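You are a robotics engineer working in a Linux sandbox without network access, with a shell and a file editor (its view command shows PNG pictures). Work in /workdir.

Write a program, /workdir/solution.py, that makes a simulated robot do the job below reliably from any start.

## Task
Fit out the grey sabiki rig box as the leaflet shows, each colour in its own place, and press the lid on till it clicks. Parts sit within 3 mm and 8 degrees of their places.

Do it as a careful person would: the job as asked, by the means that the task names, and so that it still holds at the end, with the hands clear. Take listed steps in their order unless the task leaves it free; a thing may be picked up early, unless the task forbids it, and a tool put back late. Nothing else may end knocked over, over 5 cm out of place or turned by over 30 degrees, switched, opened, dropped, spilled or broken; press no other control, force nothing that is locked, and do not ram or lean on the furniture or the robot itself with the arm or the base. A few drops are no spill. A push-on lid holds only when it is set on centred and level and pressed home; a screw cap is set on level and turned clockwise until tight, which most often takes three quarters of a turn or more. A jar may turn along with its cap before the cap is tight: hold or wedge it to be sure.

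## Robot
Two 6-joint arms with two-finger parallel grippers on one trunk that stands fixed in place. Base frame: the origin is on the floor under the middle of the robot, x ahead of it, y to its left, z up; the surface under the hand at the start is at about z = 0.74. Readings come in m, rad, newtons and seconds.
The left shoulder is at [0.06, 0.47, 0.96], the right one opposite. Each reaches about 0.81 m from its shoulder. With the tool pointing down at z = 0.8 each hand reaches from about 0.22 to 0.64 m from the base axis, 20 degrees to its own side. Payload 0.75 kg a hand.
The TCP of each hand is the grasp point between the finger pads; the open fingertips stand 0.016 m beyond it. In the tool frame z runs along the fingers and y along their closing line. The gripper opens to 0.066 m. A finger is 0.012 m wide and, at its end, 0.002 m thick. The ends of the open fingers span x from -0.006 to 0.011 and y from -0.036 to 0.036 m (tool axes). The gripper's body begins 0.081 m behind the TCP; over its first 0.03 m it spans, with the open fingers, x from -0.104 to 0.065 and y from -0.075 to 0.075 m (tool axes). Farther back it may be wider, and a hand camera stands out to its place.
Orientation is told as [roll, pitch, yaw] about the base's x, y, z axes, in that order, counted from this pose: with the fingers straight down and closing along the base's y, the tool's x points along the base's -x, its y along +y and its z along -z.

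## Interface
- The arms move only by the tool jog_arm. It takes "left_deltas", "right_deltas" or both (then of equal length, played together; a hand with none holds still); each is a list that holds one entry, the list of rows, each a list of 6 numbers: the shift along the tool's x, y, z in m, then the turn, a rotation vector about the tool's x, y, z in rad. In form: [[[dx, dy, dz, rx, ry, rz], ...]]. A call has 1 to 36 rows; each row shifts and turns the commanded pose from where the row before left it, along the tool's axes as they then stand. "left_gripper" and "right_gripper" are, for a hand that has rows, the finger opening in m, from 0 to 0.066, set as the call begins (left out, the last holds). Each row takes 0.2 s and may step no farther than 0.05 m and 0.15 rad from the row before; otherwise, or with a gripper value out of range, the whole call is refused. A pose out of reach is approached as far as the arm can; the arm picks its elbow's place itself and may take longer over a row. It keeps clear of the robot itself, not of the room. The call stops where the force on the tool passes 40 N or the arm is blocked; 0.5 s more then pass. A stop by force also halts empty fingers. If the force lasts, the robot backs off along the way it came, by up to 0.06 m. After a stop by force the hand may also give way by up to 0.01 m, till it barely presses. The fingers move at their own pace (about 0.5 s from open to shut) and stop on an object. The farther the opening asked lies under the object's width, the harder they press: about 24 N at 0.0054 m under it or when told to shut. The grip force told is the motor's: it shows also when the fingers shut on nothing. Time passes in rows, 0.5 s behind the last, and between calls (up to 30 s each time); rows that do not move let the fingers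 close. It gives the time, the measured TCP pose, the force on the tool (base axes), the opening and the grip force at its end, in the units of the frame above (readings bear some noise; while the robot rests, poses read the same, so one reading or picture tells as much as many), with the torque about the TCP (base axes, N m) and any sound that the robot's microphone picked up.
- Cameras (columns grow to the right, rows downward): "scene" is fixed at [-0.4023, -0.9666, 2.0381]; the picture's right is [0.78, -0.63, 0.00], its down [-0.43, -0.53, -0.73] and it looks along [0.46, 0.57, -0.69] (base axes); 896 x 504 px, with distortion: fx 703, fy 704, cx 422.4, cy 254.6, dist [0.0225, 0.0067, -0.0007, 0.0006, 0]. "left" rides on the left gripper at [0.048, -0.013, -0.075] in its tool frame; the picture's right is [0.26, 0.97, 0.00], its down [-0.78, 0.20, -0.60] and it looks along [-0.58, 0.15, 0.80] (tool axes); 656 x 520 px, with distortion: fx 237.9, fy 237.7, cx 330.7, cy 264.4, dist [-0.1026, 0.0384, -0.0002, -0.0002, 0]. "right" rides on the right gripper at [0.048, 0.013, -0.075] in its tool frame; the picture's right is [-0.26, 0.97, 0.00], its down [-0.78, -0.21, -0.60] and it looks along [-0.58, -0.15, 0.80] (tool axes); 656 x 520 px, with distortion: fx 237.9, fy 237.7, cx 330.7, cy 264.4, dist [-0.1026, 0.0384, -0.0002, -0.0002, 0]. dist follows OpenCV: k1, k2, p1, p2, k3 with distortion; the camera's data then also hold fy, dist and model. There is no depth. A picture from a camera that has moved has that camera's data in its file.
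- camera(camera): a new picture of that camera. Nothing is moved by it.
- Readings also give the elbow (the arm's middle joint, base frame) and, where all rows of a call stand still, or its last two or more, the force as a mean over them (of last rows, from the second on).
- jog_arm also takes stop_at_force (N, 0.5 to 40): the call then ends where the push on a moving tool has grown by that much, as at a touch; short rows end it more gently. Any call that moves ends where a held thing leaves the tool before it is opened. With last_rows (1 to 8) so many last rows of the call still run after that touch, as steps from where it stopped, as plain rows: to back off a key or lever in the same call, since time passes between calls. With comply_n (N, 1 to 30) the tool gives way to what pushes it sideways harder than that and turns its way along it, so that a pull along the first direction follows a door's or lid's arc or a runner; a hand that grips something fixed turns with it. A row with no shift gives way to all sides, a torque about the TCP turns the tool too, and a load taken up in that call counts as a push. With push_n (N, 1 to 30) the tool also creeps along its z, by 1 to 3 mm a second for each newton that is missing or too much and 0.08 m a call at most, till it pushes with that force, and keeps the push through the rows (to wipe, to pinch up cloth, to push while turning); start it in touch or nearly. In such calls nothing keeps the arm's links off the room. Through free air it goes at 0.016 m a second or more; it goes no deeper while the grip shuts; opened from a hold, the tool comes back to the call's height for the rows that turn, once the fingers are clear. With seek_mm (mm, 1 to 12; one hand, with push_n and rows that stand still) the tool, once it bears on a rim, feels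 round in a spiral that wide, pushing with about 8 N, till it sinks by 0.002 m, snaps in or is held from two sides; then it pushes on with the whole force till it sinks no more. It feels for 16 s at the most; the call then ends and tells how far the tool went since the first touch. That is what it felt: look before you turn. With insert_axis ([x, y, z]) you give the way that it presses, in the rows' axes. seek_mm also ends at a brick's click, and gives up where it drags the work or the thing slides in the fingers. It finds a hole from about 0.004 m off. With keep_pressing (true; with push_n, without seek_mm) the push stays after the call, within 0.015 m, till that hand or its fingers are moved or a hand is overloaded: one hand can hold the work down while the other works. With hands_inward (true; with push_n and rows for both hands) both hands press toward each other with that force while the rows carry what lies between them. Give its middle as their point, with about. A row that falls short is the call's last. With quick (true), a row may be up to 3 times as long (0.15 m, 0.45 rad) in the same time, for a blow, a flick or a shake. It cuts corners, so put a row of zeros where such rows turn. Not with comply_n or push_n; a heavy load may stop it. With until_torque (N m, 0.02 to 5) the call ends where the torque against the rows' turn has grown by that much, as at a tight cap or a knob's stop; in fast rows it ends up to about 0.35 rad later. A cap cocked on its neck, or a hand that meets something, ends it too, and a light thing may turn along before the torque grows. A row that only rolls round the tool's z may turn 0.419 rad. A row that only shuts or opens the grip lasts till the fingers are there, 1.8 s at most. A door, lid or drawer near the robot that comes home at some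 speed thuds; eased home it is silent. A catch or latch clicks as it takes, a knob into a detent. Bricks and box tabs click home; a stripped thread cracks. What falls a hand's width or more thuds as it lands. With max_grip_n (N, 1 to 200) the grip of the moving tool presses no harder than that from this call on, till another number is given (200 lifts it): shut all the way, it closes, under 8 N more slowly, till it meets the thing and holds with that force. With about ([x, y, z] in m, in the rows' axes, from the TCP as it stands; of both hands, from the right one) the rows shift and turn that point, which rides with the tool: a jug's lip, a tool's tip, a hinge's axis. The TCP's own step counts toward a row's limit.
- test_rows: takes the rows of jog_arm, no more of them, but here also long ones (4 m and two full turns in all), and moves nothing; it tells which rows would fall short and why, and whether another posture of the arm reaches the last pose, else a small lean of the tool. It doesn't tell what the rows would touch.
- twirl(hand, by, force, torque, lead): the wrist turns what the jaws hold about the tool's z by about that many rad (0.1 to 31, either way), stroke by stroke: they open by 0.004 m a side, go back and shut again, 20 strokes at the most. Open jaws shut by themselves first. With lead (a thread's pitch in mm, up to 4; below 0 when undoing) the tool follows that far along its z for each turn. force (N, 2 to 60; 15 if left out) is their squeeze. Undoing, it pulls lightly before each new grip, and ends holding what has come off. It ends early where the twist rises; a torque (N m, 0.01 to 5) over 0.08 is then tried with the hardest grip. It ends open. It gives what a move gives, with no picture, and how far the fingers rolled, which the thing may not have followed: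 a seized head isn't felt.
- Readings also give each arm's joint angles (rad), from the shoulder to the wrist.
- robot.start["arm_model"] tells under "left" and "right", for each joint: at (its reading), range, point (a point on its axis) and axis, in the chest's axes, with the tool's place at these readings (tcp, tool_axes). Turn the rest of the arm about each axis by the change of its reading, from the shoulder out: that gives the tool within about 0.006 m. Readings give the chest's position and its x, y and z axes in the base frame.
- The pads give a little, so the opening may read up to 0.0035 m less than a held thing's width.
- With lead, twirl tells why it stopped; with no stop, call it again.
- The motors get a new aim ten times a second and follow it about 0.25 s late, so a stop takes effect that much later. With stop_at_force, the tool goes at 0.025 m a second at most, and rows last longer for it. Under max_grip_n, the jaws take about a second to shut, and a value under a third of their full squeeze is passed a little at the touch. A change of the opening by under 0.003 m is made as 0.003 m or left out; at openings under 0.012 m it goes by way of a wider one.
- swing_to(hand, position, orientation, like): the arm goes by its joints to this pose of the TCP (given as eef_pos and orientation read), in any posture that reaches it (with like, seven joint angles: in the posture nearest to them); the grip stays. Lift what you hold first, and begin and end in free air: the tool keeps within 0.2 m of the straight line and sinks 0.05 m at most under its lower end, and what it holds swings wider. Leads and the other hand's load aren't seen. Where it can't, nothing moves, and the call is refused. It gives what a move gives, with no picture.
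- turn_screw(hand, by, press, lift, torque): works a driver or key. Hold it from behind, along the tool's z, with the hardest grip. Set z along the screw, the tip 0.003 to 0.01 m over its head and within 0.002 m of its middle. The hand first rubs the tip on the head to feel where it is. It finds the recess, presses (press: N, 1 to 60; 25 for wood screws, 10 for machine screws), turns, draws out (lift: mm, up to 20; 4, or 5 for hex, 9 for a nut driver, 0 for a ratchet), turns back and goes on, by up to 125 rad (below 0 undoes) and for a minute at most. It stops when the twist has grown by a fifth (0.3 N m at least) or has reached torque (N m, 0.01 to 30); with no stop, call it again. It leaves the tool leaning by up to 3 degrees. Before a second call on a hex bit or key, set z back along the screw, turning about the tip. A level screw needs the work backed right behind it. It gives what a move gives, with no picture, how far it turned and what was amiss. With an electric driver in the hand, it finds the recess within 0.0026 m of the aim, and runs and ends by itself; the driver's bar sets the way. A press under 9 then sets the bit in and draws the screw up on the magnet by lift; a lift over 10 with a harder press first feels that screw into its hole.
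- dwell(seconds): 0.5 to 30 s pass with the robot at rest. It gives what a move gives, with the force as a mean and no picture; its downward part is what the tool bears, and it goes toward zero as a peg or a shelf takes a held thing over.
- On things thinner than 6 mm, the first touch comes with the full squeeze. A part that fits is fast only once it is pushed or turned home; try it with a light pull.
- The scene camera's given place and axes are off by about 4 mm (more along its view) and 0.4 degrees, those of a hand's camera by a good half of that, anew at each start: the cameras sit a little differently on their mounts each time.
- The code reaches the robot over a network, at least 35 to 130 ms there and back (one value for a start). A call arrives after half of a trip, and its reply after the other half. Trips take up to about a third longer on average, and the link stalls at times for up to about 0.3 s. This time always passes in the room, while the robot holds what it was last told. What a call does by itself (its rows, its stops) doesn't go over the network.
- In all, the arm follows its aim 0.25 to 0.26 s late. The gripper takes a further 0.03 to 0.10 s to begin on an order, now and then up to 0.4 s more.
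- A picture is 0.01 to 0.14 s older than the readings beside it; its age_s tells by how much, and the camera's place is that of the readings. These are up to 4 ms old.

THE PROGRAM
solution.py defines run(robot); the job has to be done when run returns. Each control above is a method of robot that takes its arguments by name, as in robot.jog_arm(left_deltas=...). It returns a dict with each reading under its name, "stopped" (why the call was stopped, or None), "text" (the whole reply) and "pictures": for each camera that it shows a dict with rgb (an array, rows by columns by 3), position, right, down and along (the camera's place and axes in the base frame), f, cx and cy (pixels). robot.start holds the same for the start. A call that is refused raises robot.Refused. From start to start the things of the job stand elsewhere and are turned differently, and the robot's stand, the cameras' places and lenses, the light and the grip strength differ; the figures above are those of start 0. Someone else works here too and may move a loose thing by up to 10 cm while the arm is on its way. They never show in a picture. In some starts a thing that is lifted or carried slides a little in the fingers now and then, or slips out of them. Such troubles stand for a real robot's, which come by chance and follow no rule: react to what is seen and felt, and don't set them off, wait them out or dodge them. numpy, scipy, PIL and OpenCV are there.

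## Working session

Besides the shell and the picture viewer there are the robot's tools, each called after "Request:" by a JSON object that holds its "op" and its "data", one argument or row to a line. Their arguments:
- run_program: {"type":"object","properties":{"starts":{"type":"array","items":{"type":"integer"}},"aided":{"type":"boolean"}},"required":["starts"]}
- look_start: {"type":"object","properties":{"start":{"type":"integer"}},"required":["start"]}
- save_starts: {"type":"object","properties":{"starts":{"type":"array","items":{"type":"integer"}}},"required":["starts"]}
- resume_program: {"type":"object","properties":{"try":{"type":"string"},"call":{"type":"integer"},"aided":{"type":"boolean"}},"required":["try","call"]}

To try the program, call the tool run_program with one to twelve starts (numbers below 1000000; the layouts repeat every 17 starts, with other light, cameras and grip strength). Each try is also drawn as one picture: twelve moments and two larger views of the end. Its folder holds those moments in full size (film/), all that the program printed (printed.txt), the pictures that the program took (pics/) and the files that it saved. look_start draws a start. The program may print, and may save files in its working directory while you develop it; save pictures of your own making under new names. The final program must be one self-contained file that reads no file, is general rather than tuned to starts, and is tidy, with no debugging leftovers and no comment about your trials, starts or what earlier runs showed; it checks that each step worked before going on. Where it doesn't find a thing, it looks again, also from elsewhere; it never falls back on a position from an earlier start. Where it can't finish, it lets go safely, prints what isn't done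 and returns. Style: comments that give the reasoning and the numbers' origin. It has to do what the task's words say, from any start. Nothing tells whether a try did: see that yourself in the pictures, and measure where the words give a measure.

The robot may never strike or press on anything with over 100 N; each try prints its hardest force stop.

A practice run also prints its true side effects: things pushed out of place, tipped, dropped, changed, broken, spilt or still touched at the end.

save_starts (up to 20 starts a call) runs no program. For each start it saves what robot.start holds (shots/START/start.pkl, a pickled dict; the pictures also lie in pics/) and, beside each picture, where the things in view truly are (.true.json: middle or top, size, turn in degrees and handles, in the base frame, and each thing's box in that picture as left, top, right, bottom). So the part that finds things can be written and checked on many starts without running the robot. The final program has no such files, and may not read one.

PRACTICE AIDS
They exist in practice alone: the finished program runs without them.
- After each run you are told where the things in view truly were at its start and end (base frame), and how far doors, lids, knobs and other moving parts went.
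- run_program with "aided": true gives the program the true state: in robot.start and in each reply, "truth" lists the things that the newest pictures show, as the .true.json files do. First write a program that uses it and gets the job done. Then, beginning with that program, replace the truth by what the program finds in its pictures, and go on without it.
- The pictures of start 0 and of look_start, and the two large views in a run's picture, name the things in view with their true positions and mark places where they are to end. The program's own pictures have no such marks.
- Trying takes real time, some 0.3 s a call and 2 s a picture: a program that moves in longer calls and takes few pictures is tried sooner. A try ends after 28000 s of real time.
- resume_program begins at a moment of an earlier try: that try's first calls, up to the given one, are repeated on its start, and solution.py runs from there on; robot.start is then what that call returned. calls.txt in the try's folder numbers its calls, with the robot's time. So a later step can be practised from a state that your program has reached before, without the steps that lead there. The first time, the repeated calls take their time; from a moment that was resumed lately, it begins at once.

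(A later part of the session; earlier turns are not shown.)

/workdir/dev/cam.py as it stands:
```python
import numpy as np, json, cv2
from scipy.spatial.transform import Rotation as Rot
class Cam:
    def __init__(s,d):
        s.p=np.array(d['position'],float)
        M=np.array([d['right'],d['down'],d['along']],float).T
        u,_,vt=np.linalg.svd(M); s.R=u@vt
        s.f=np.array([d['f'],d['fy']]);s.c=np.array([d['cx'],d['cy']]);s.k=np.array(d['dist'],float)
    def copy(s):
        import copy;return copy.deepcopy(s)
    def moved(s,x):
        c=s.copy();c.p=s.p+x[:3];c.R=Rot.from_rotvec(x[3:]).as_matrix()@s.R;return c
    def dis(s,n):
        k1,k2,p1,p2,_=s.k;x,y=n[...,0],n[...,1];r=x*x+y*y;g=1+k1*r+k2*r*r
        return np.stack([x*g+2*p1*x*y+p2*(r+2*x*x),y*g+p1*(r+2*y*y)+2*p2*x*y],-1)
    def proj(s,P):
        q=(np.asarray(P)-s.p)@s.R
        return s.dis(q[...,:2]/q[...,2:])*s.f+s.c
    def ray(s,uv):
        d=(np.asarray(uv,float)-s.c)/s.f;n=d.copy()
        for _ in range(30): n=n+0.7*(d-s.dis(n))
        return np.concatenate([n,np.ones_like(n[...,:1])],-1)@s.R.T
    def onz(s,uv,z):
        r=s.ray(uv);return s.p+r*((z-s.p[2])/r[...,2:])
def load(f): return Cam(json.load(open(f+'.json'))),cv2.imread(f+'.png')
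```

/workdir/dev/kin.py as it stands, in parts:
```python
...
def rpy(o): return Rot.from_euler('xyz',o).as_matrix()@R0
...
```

View /workdir/tmp/a.png

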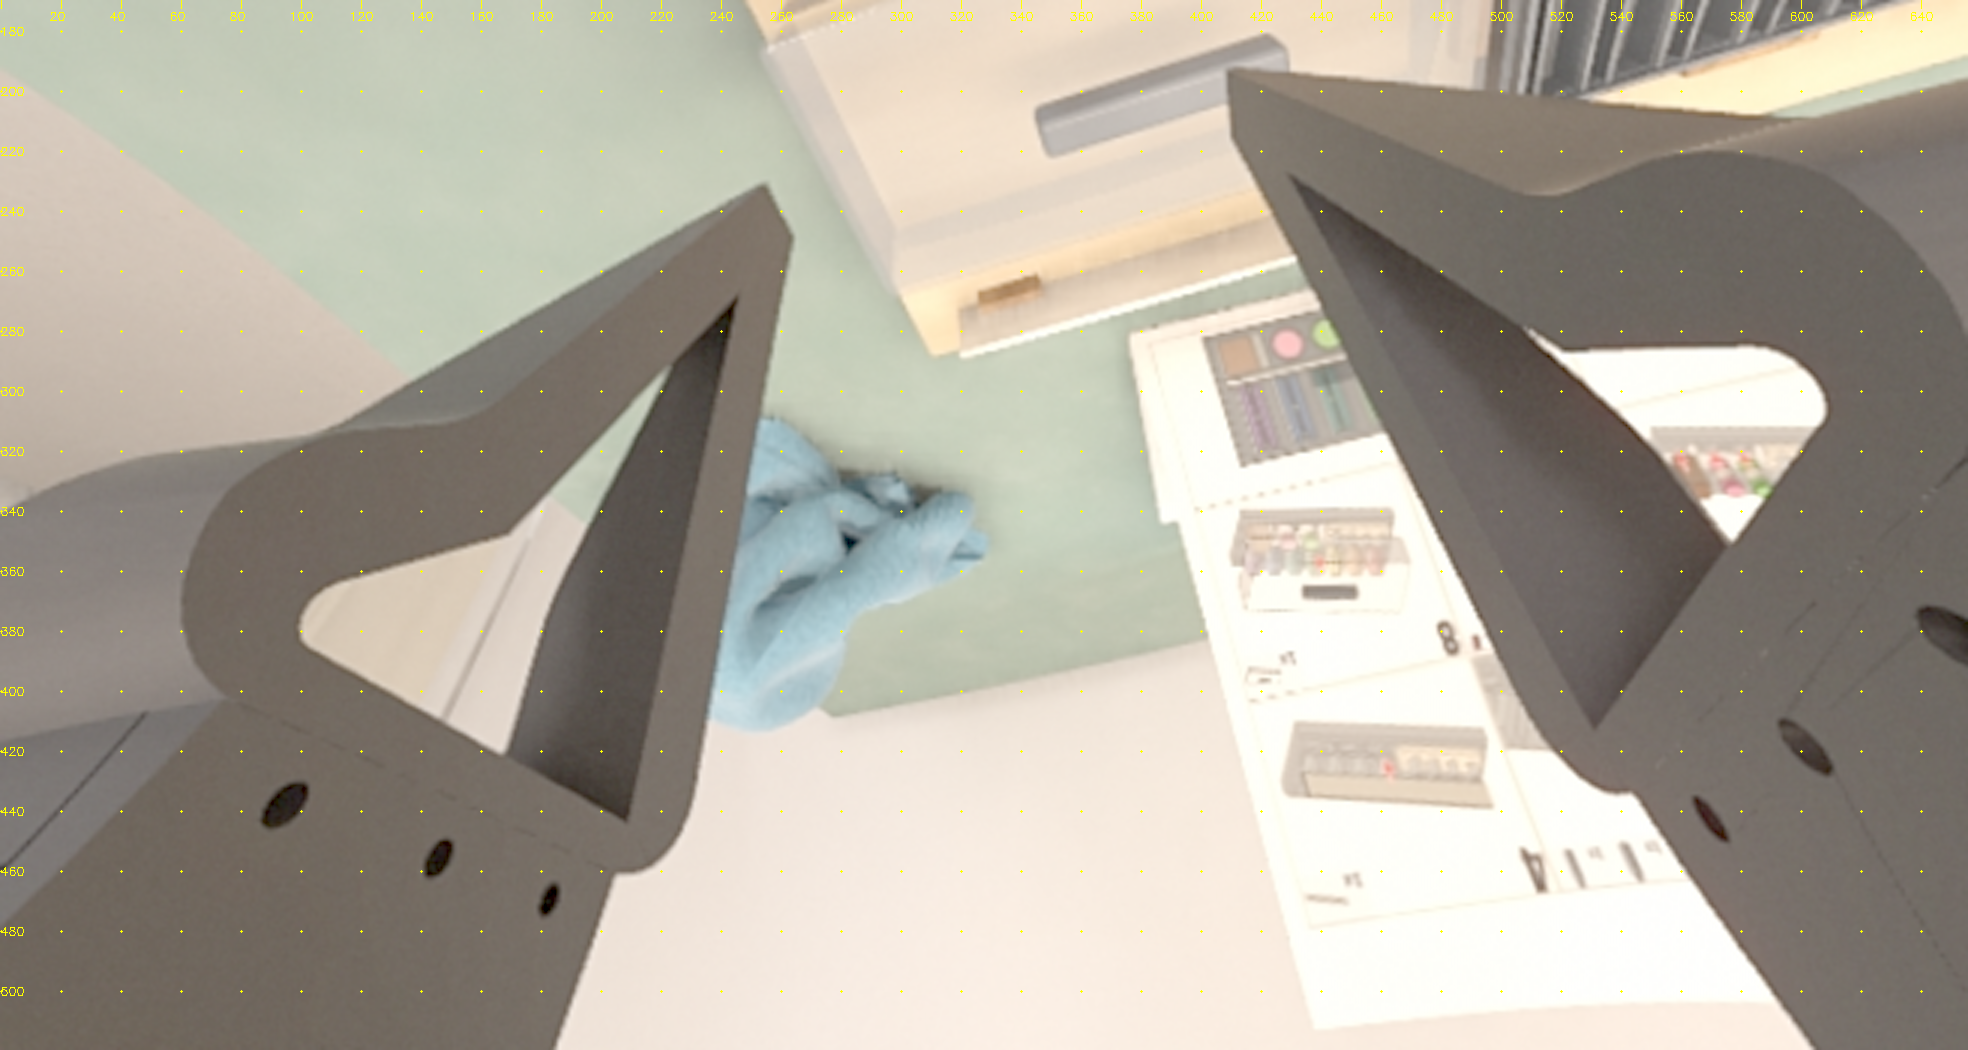

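View /workdir/tmp/b.png

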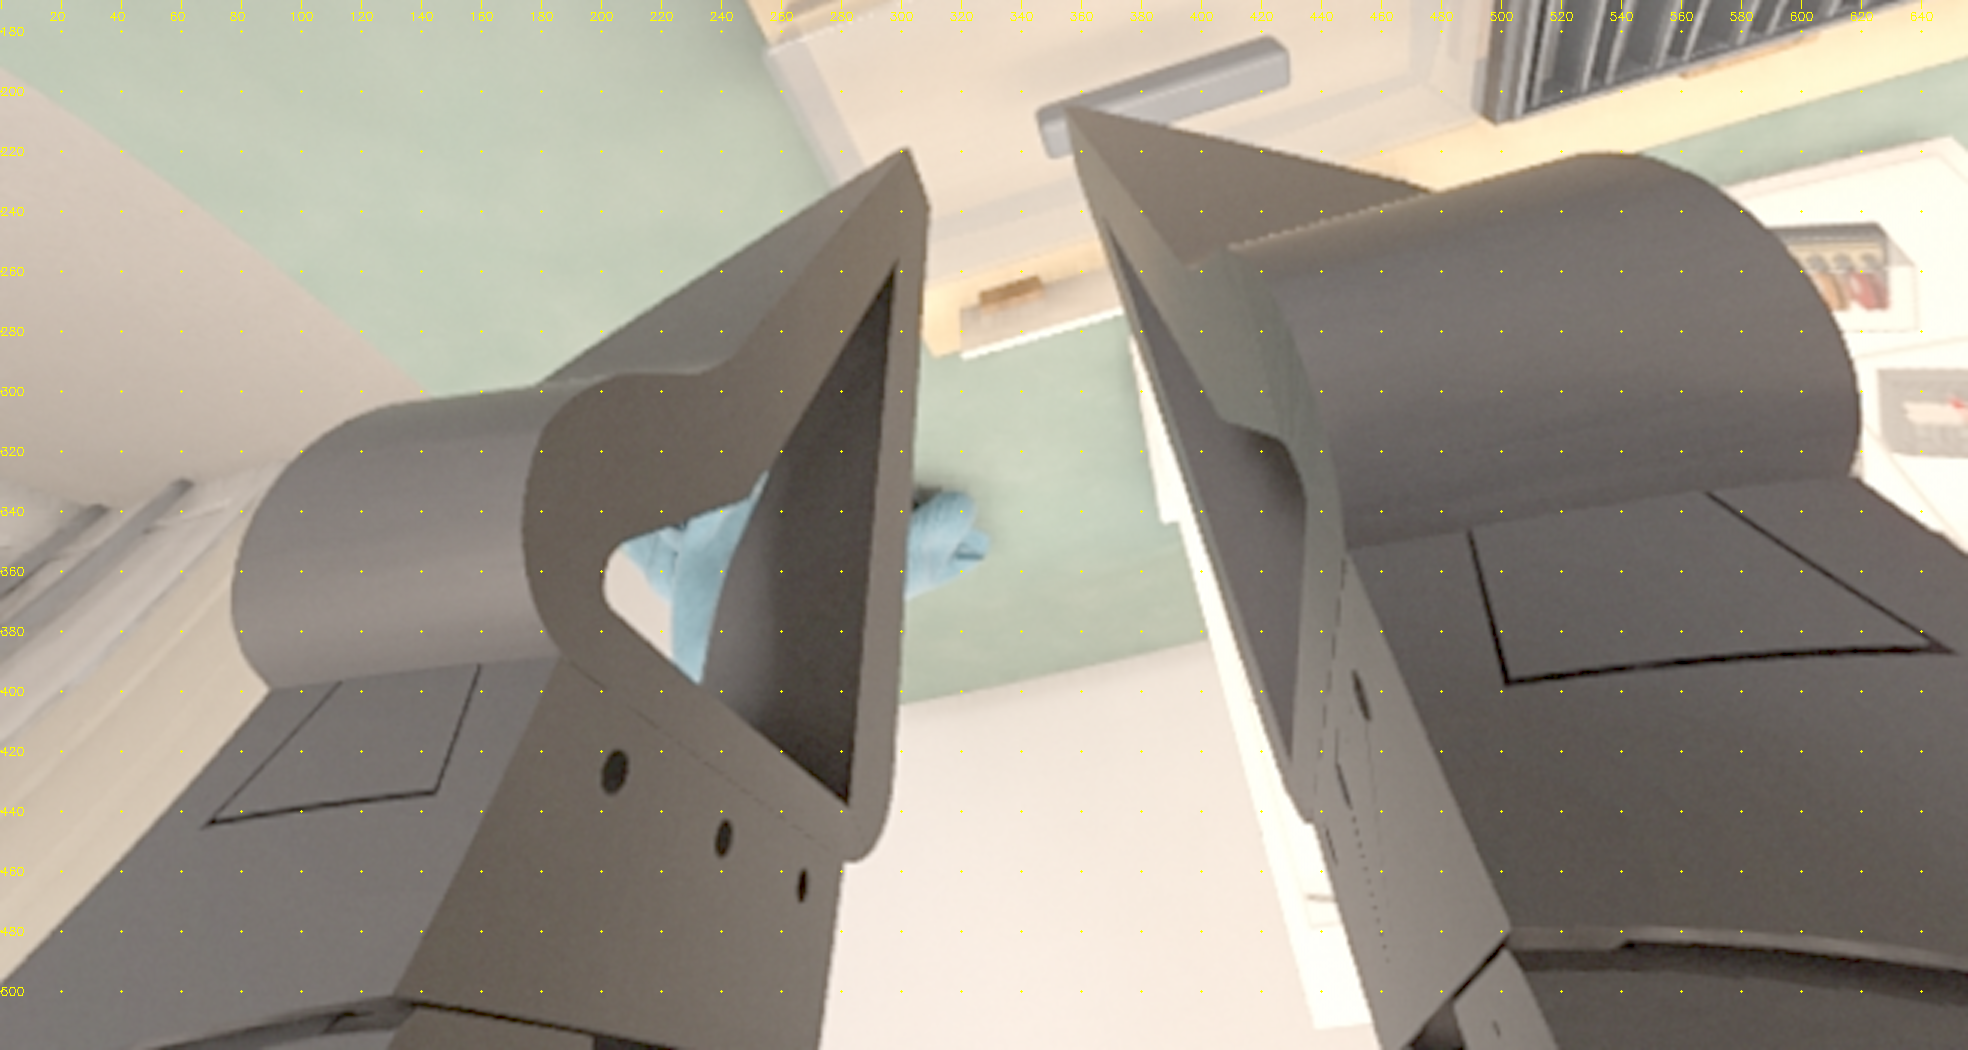

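```bash
cd /workdir; cat > tmp/a.py <<'E'
import sys;sys.path.insert(0,'dev')
from cam import *
from kin import *
import pickle
from scipy.optimize import least_squares
np.set_printoptions(suppress=True,linewidth=200,precision=4)
L=pickle.load(open('runs/005_start13/log.pkl','rb'))
for h in('right','left'):
  M=[]
  for r in L:
    if r['cmd'][0]==h and r['pictures']:
        c=Cam(r['pictures'][h]);R=rpy(r[h+'_orientation']);M.append(np.r_[R.T@(c.p-r[h+'_eef_pos'])*1000,(R.T@c.R).T.ravel()])
  M=np.array(M);print(h,M.mean(0),M.std(0)[:4])
  if h=='right': m=M.mean(0)
c0=Cam(dict(L[0]['pictures']['right'],position=m[:3],right=m[3:6],down=m[6:9],along=m[9:]))
# (gap,side):uv
O=dict(tipA={(66,-1):(255,231),(66,1):(409,192.5),(22,-1):(302,218.5),(22,1):(355.5,205)},
tipB={(66,-1):(264,248.5),(66,1):(410,215),(22,-1):(309.5,238),(22,1):(358,226)},
holeA={(66,-1):(245.5,268),(66,1):(430,228),(22,-1):(298.5,256.5)},
holeB={(66,-1):(209,443),(66,1):(531.5,412),(22,-1):(282.5,438),(22,1):(430,424)},
knee={(66,-1):(158,309),(66,1):(510,235),(22,-1):(240,292.5),(22,1):(395,258)},
sc1={(66,-1):(94.5,438),(66,1):(648,381),(22,-1):(204.5,427),(22,1):(453.5,401)},
sc2={(66,-1):(146,455.5),(66,1):(601.5,418.5),(22,-1):(241,449)},
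sc3={(66,-1):(182.5,469.5),(66,1):(570,442.5),(22,-1):(267,464.5)},
heel={(66,-1):(204.5,460.5),(66,1):(544,434),(22,-1):(281,457),(22,1):(437,444)},
neck={(66,-1):(78,403),(22,-1):(185.5,388.5),(22,1):(450,352)},
bulge={(66,-1):(60,370),(22,-1):(174,345)},
)
def res(x):
    c=c0.moved(x[:6]);r=list(x[:3]/2)+list(x[3:6]/0.004)
    for X,o in zip(x[6:].reshape(-1,3),O.values()):
        for (g,s),uv in o.items(): r+=list(c.proj([X[0],s*(g/2+X[1]),X[2]])-uv)
    return r
s=least_squares(res,np.r_[np.zeros(6),np.tile([0,0,-20],len(O))],loss='soft_l1');print(np.std(s.fun),s.x[:6])
for n,X in zip(O,s.x[6:].reshape(-1,3)): print(n,X.round(1))
c=c0.moved(s.x[:6])
# outer silhouette of the wedge: planes through the camera, intersect those of both fingers
def plane(g,sd,a,b):
    n=np.cross(c.ray(a),c.ray(b));d=n@c.p; n=n/np.linalg.norm(n);d=n@c.p
    return np.array([n[0],n[1]*sd,n[2]]),d-n[1]*sd*g/2
Pl=[plane(66,-1,(250,233.5),(112,311)),plane(66,1,(415,192.7),(590,208)),plane(22,-1,(298,221),(182,296)),plane(22,1,(362,206),(475,232.5))]
for z in(15,5,-5,-15,-25):
    A=np.array([p[0][:2] for p in Pl]);b=np.array([p[1]-p[0][2]*z for p in Pl]);x=np.linalg.lstsq(A,b,rcond=None)[0];print(z,x,A@x-b)
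Pl=[plane(66,-1,(262,260),(232,425)),plane(66,1,(412,219),(515,415)),plane(22,-1,(309,245),(297.5,425)),plane(22,1,(360,234),(428,428))]
for z in(15,5,-5,-15,-25,-40):
    A=np.array([p[0][:2] for p in Pl]);b=np.array([p[1]-p[0][2]*z for p in Pl]);x=np.linalg.lstsq(A,b,rcond=None)[0];print(z,x,A@x-b)
for uv in [(77,370),(90,330),(130,304),(90,399),(0,495),(130,502)]:
    print(uv,[ (c.p+c.ray(uv)*(y-c.p[1])/c.ray(uv)[1]).round(0) for y in(-11,-25,-35)])
E
python3 tmp/a.py
```

```text
right [ 47.2742  12.7786 -74.4273  -0.2554   0.9668  -0.0003  -0.7758  -0.2051  -0.5967  -0.577   -0.1521   0.8025] [0.4623 0.4726 0.1675 0.0005]
left [ 47.8262 -12.4291 -75.0664   0.2564   0.9666  -0.0003  -0.7758   0.2056  -0.5966  -0.5766   0.1532   0.8026] [0.3457 0.3861 0.1917 0.0006]
0.6821872608932774 [-0.     -1.124   0.     -0.0001  0.      0.0015]
tipA [ 7.4  0.7 18.3]
tipB [-1.5 -0.1 16.5]
holeA [ 1.2  2.3 -1. ]
holeB [-17.8   7.4 -54.5]
knee [ 18.3   5.9 -37. ]
sc1 [ 11.2   8.1 -61. ]
sc2 [ -0.8   8.1 -61.1]
sc3 [-12.2   7.7 -61.2]
heel [-19.    7.7 -58.2]
neck [ 17.7   8.6 -57.7]
bulge [ 24.9   6.7 -55.3]
15 [7.6602 3.5369] [ 0.0106  0.1154  0.0941 -0.011 ]
5 [9.8211 7.527 ] [-0.011   0.0829  0.0959  0.0019]
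-5 [11.9819 11.5171] [-0.0327  0.0503  0.0976  0.0148]
-15 [14.1428 15.5072] [-0.0544  0.0178  0.0994  0.0278]
-25 [16.3037 19.4973] [-0.0761 -0.0148  0.1012  0.0407]
15 [-1.6271 -0.2651] [ 0.144   0.0942 -0.1632 -0.1218]
5 [-5.4098  0.8755] [ 0.1129  0.0849 -0.1175 -0.096 ]
-5 [-9.1924  2.0161] [ 0.0819  0.0756 -0.0717 -0.0702]
-15 [-12.9751   3.1568] [ 0.0509  0.0664 -0.026  -0.0444]
-25 [-16.7578   4.2974] [ 0.0199  0.0571  0.0198 -0.0187]
-40 [-22.4318   6.0083] [-0.0267  0.0432  0.0884  0.02  ]
(77, 370) [array([ 36., -11., -66.]), array([ 30., -25., -60.]), array([ 25., -35., -57.])]
(90, 330) [array([ 38., -11., -63.]), array([ 32., -25., -56.]), array([ 28., -35., -51.])]
(130, 304) [array([ 37., -11., -59.]), array([ 30., -25., -50.]), array([ 26., -35., -44.])]
(90, 399) [array([ 34., -11., -67.]), array([ 26., -25., -62.]), array([ 20., -35., -59.])]
(0, 495) [array([ 34., -11., -71.]), array([ 26., -25., -69.]), array([ 20., -35., -68.])]
(130, 502) [array([ 26., -11., -71.]), array([ 13., -25., -69.]), array([  3., -35., -68.])]
```

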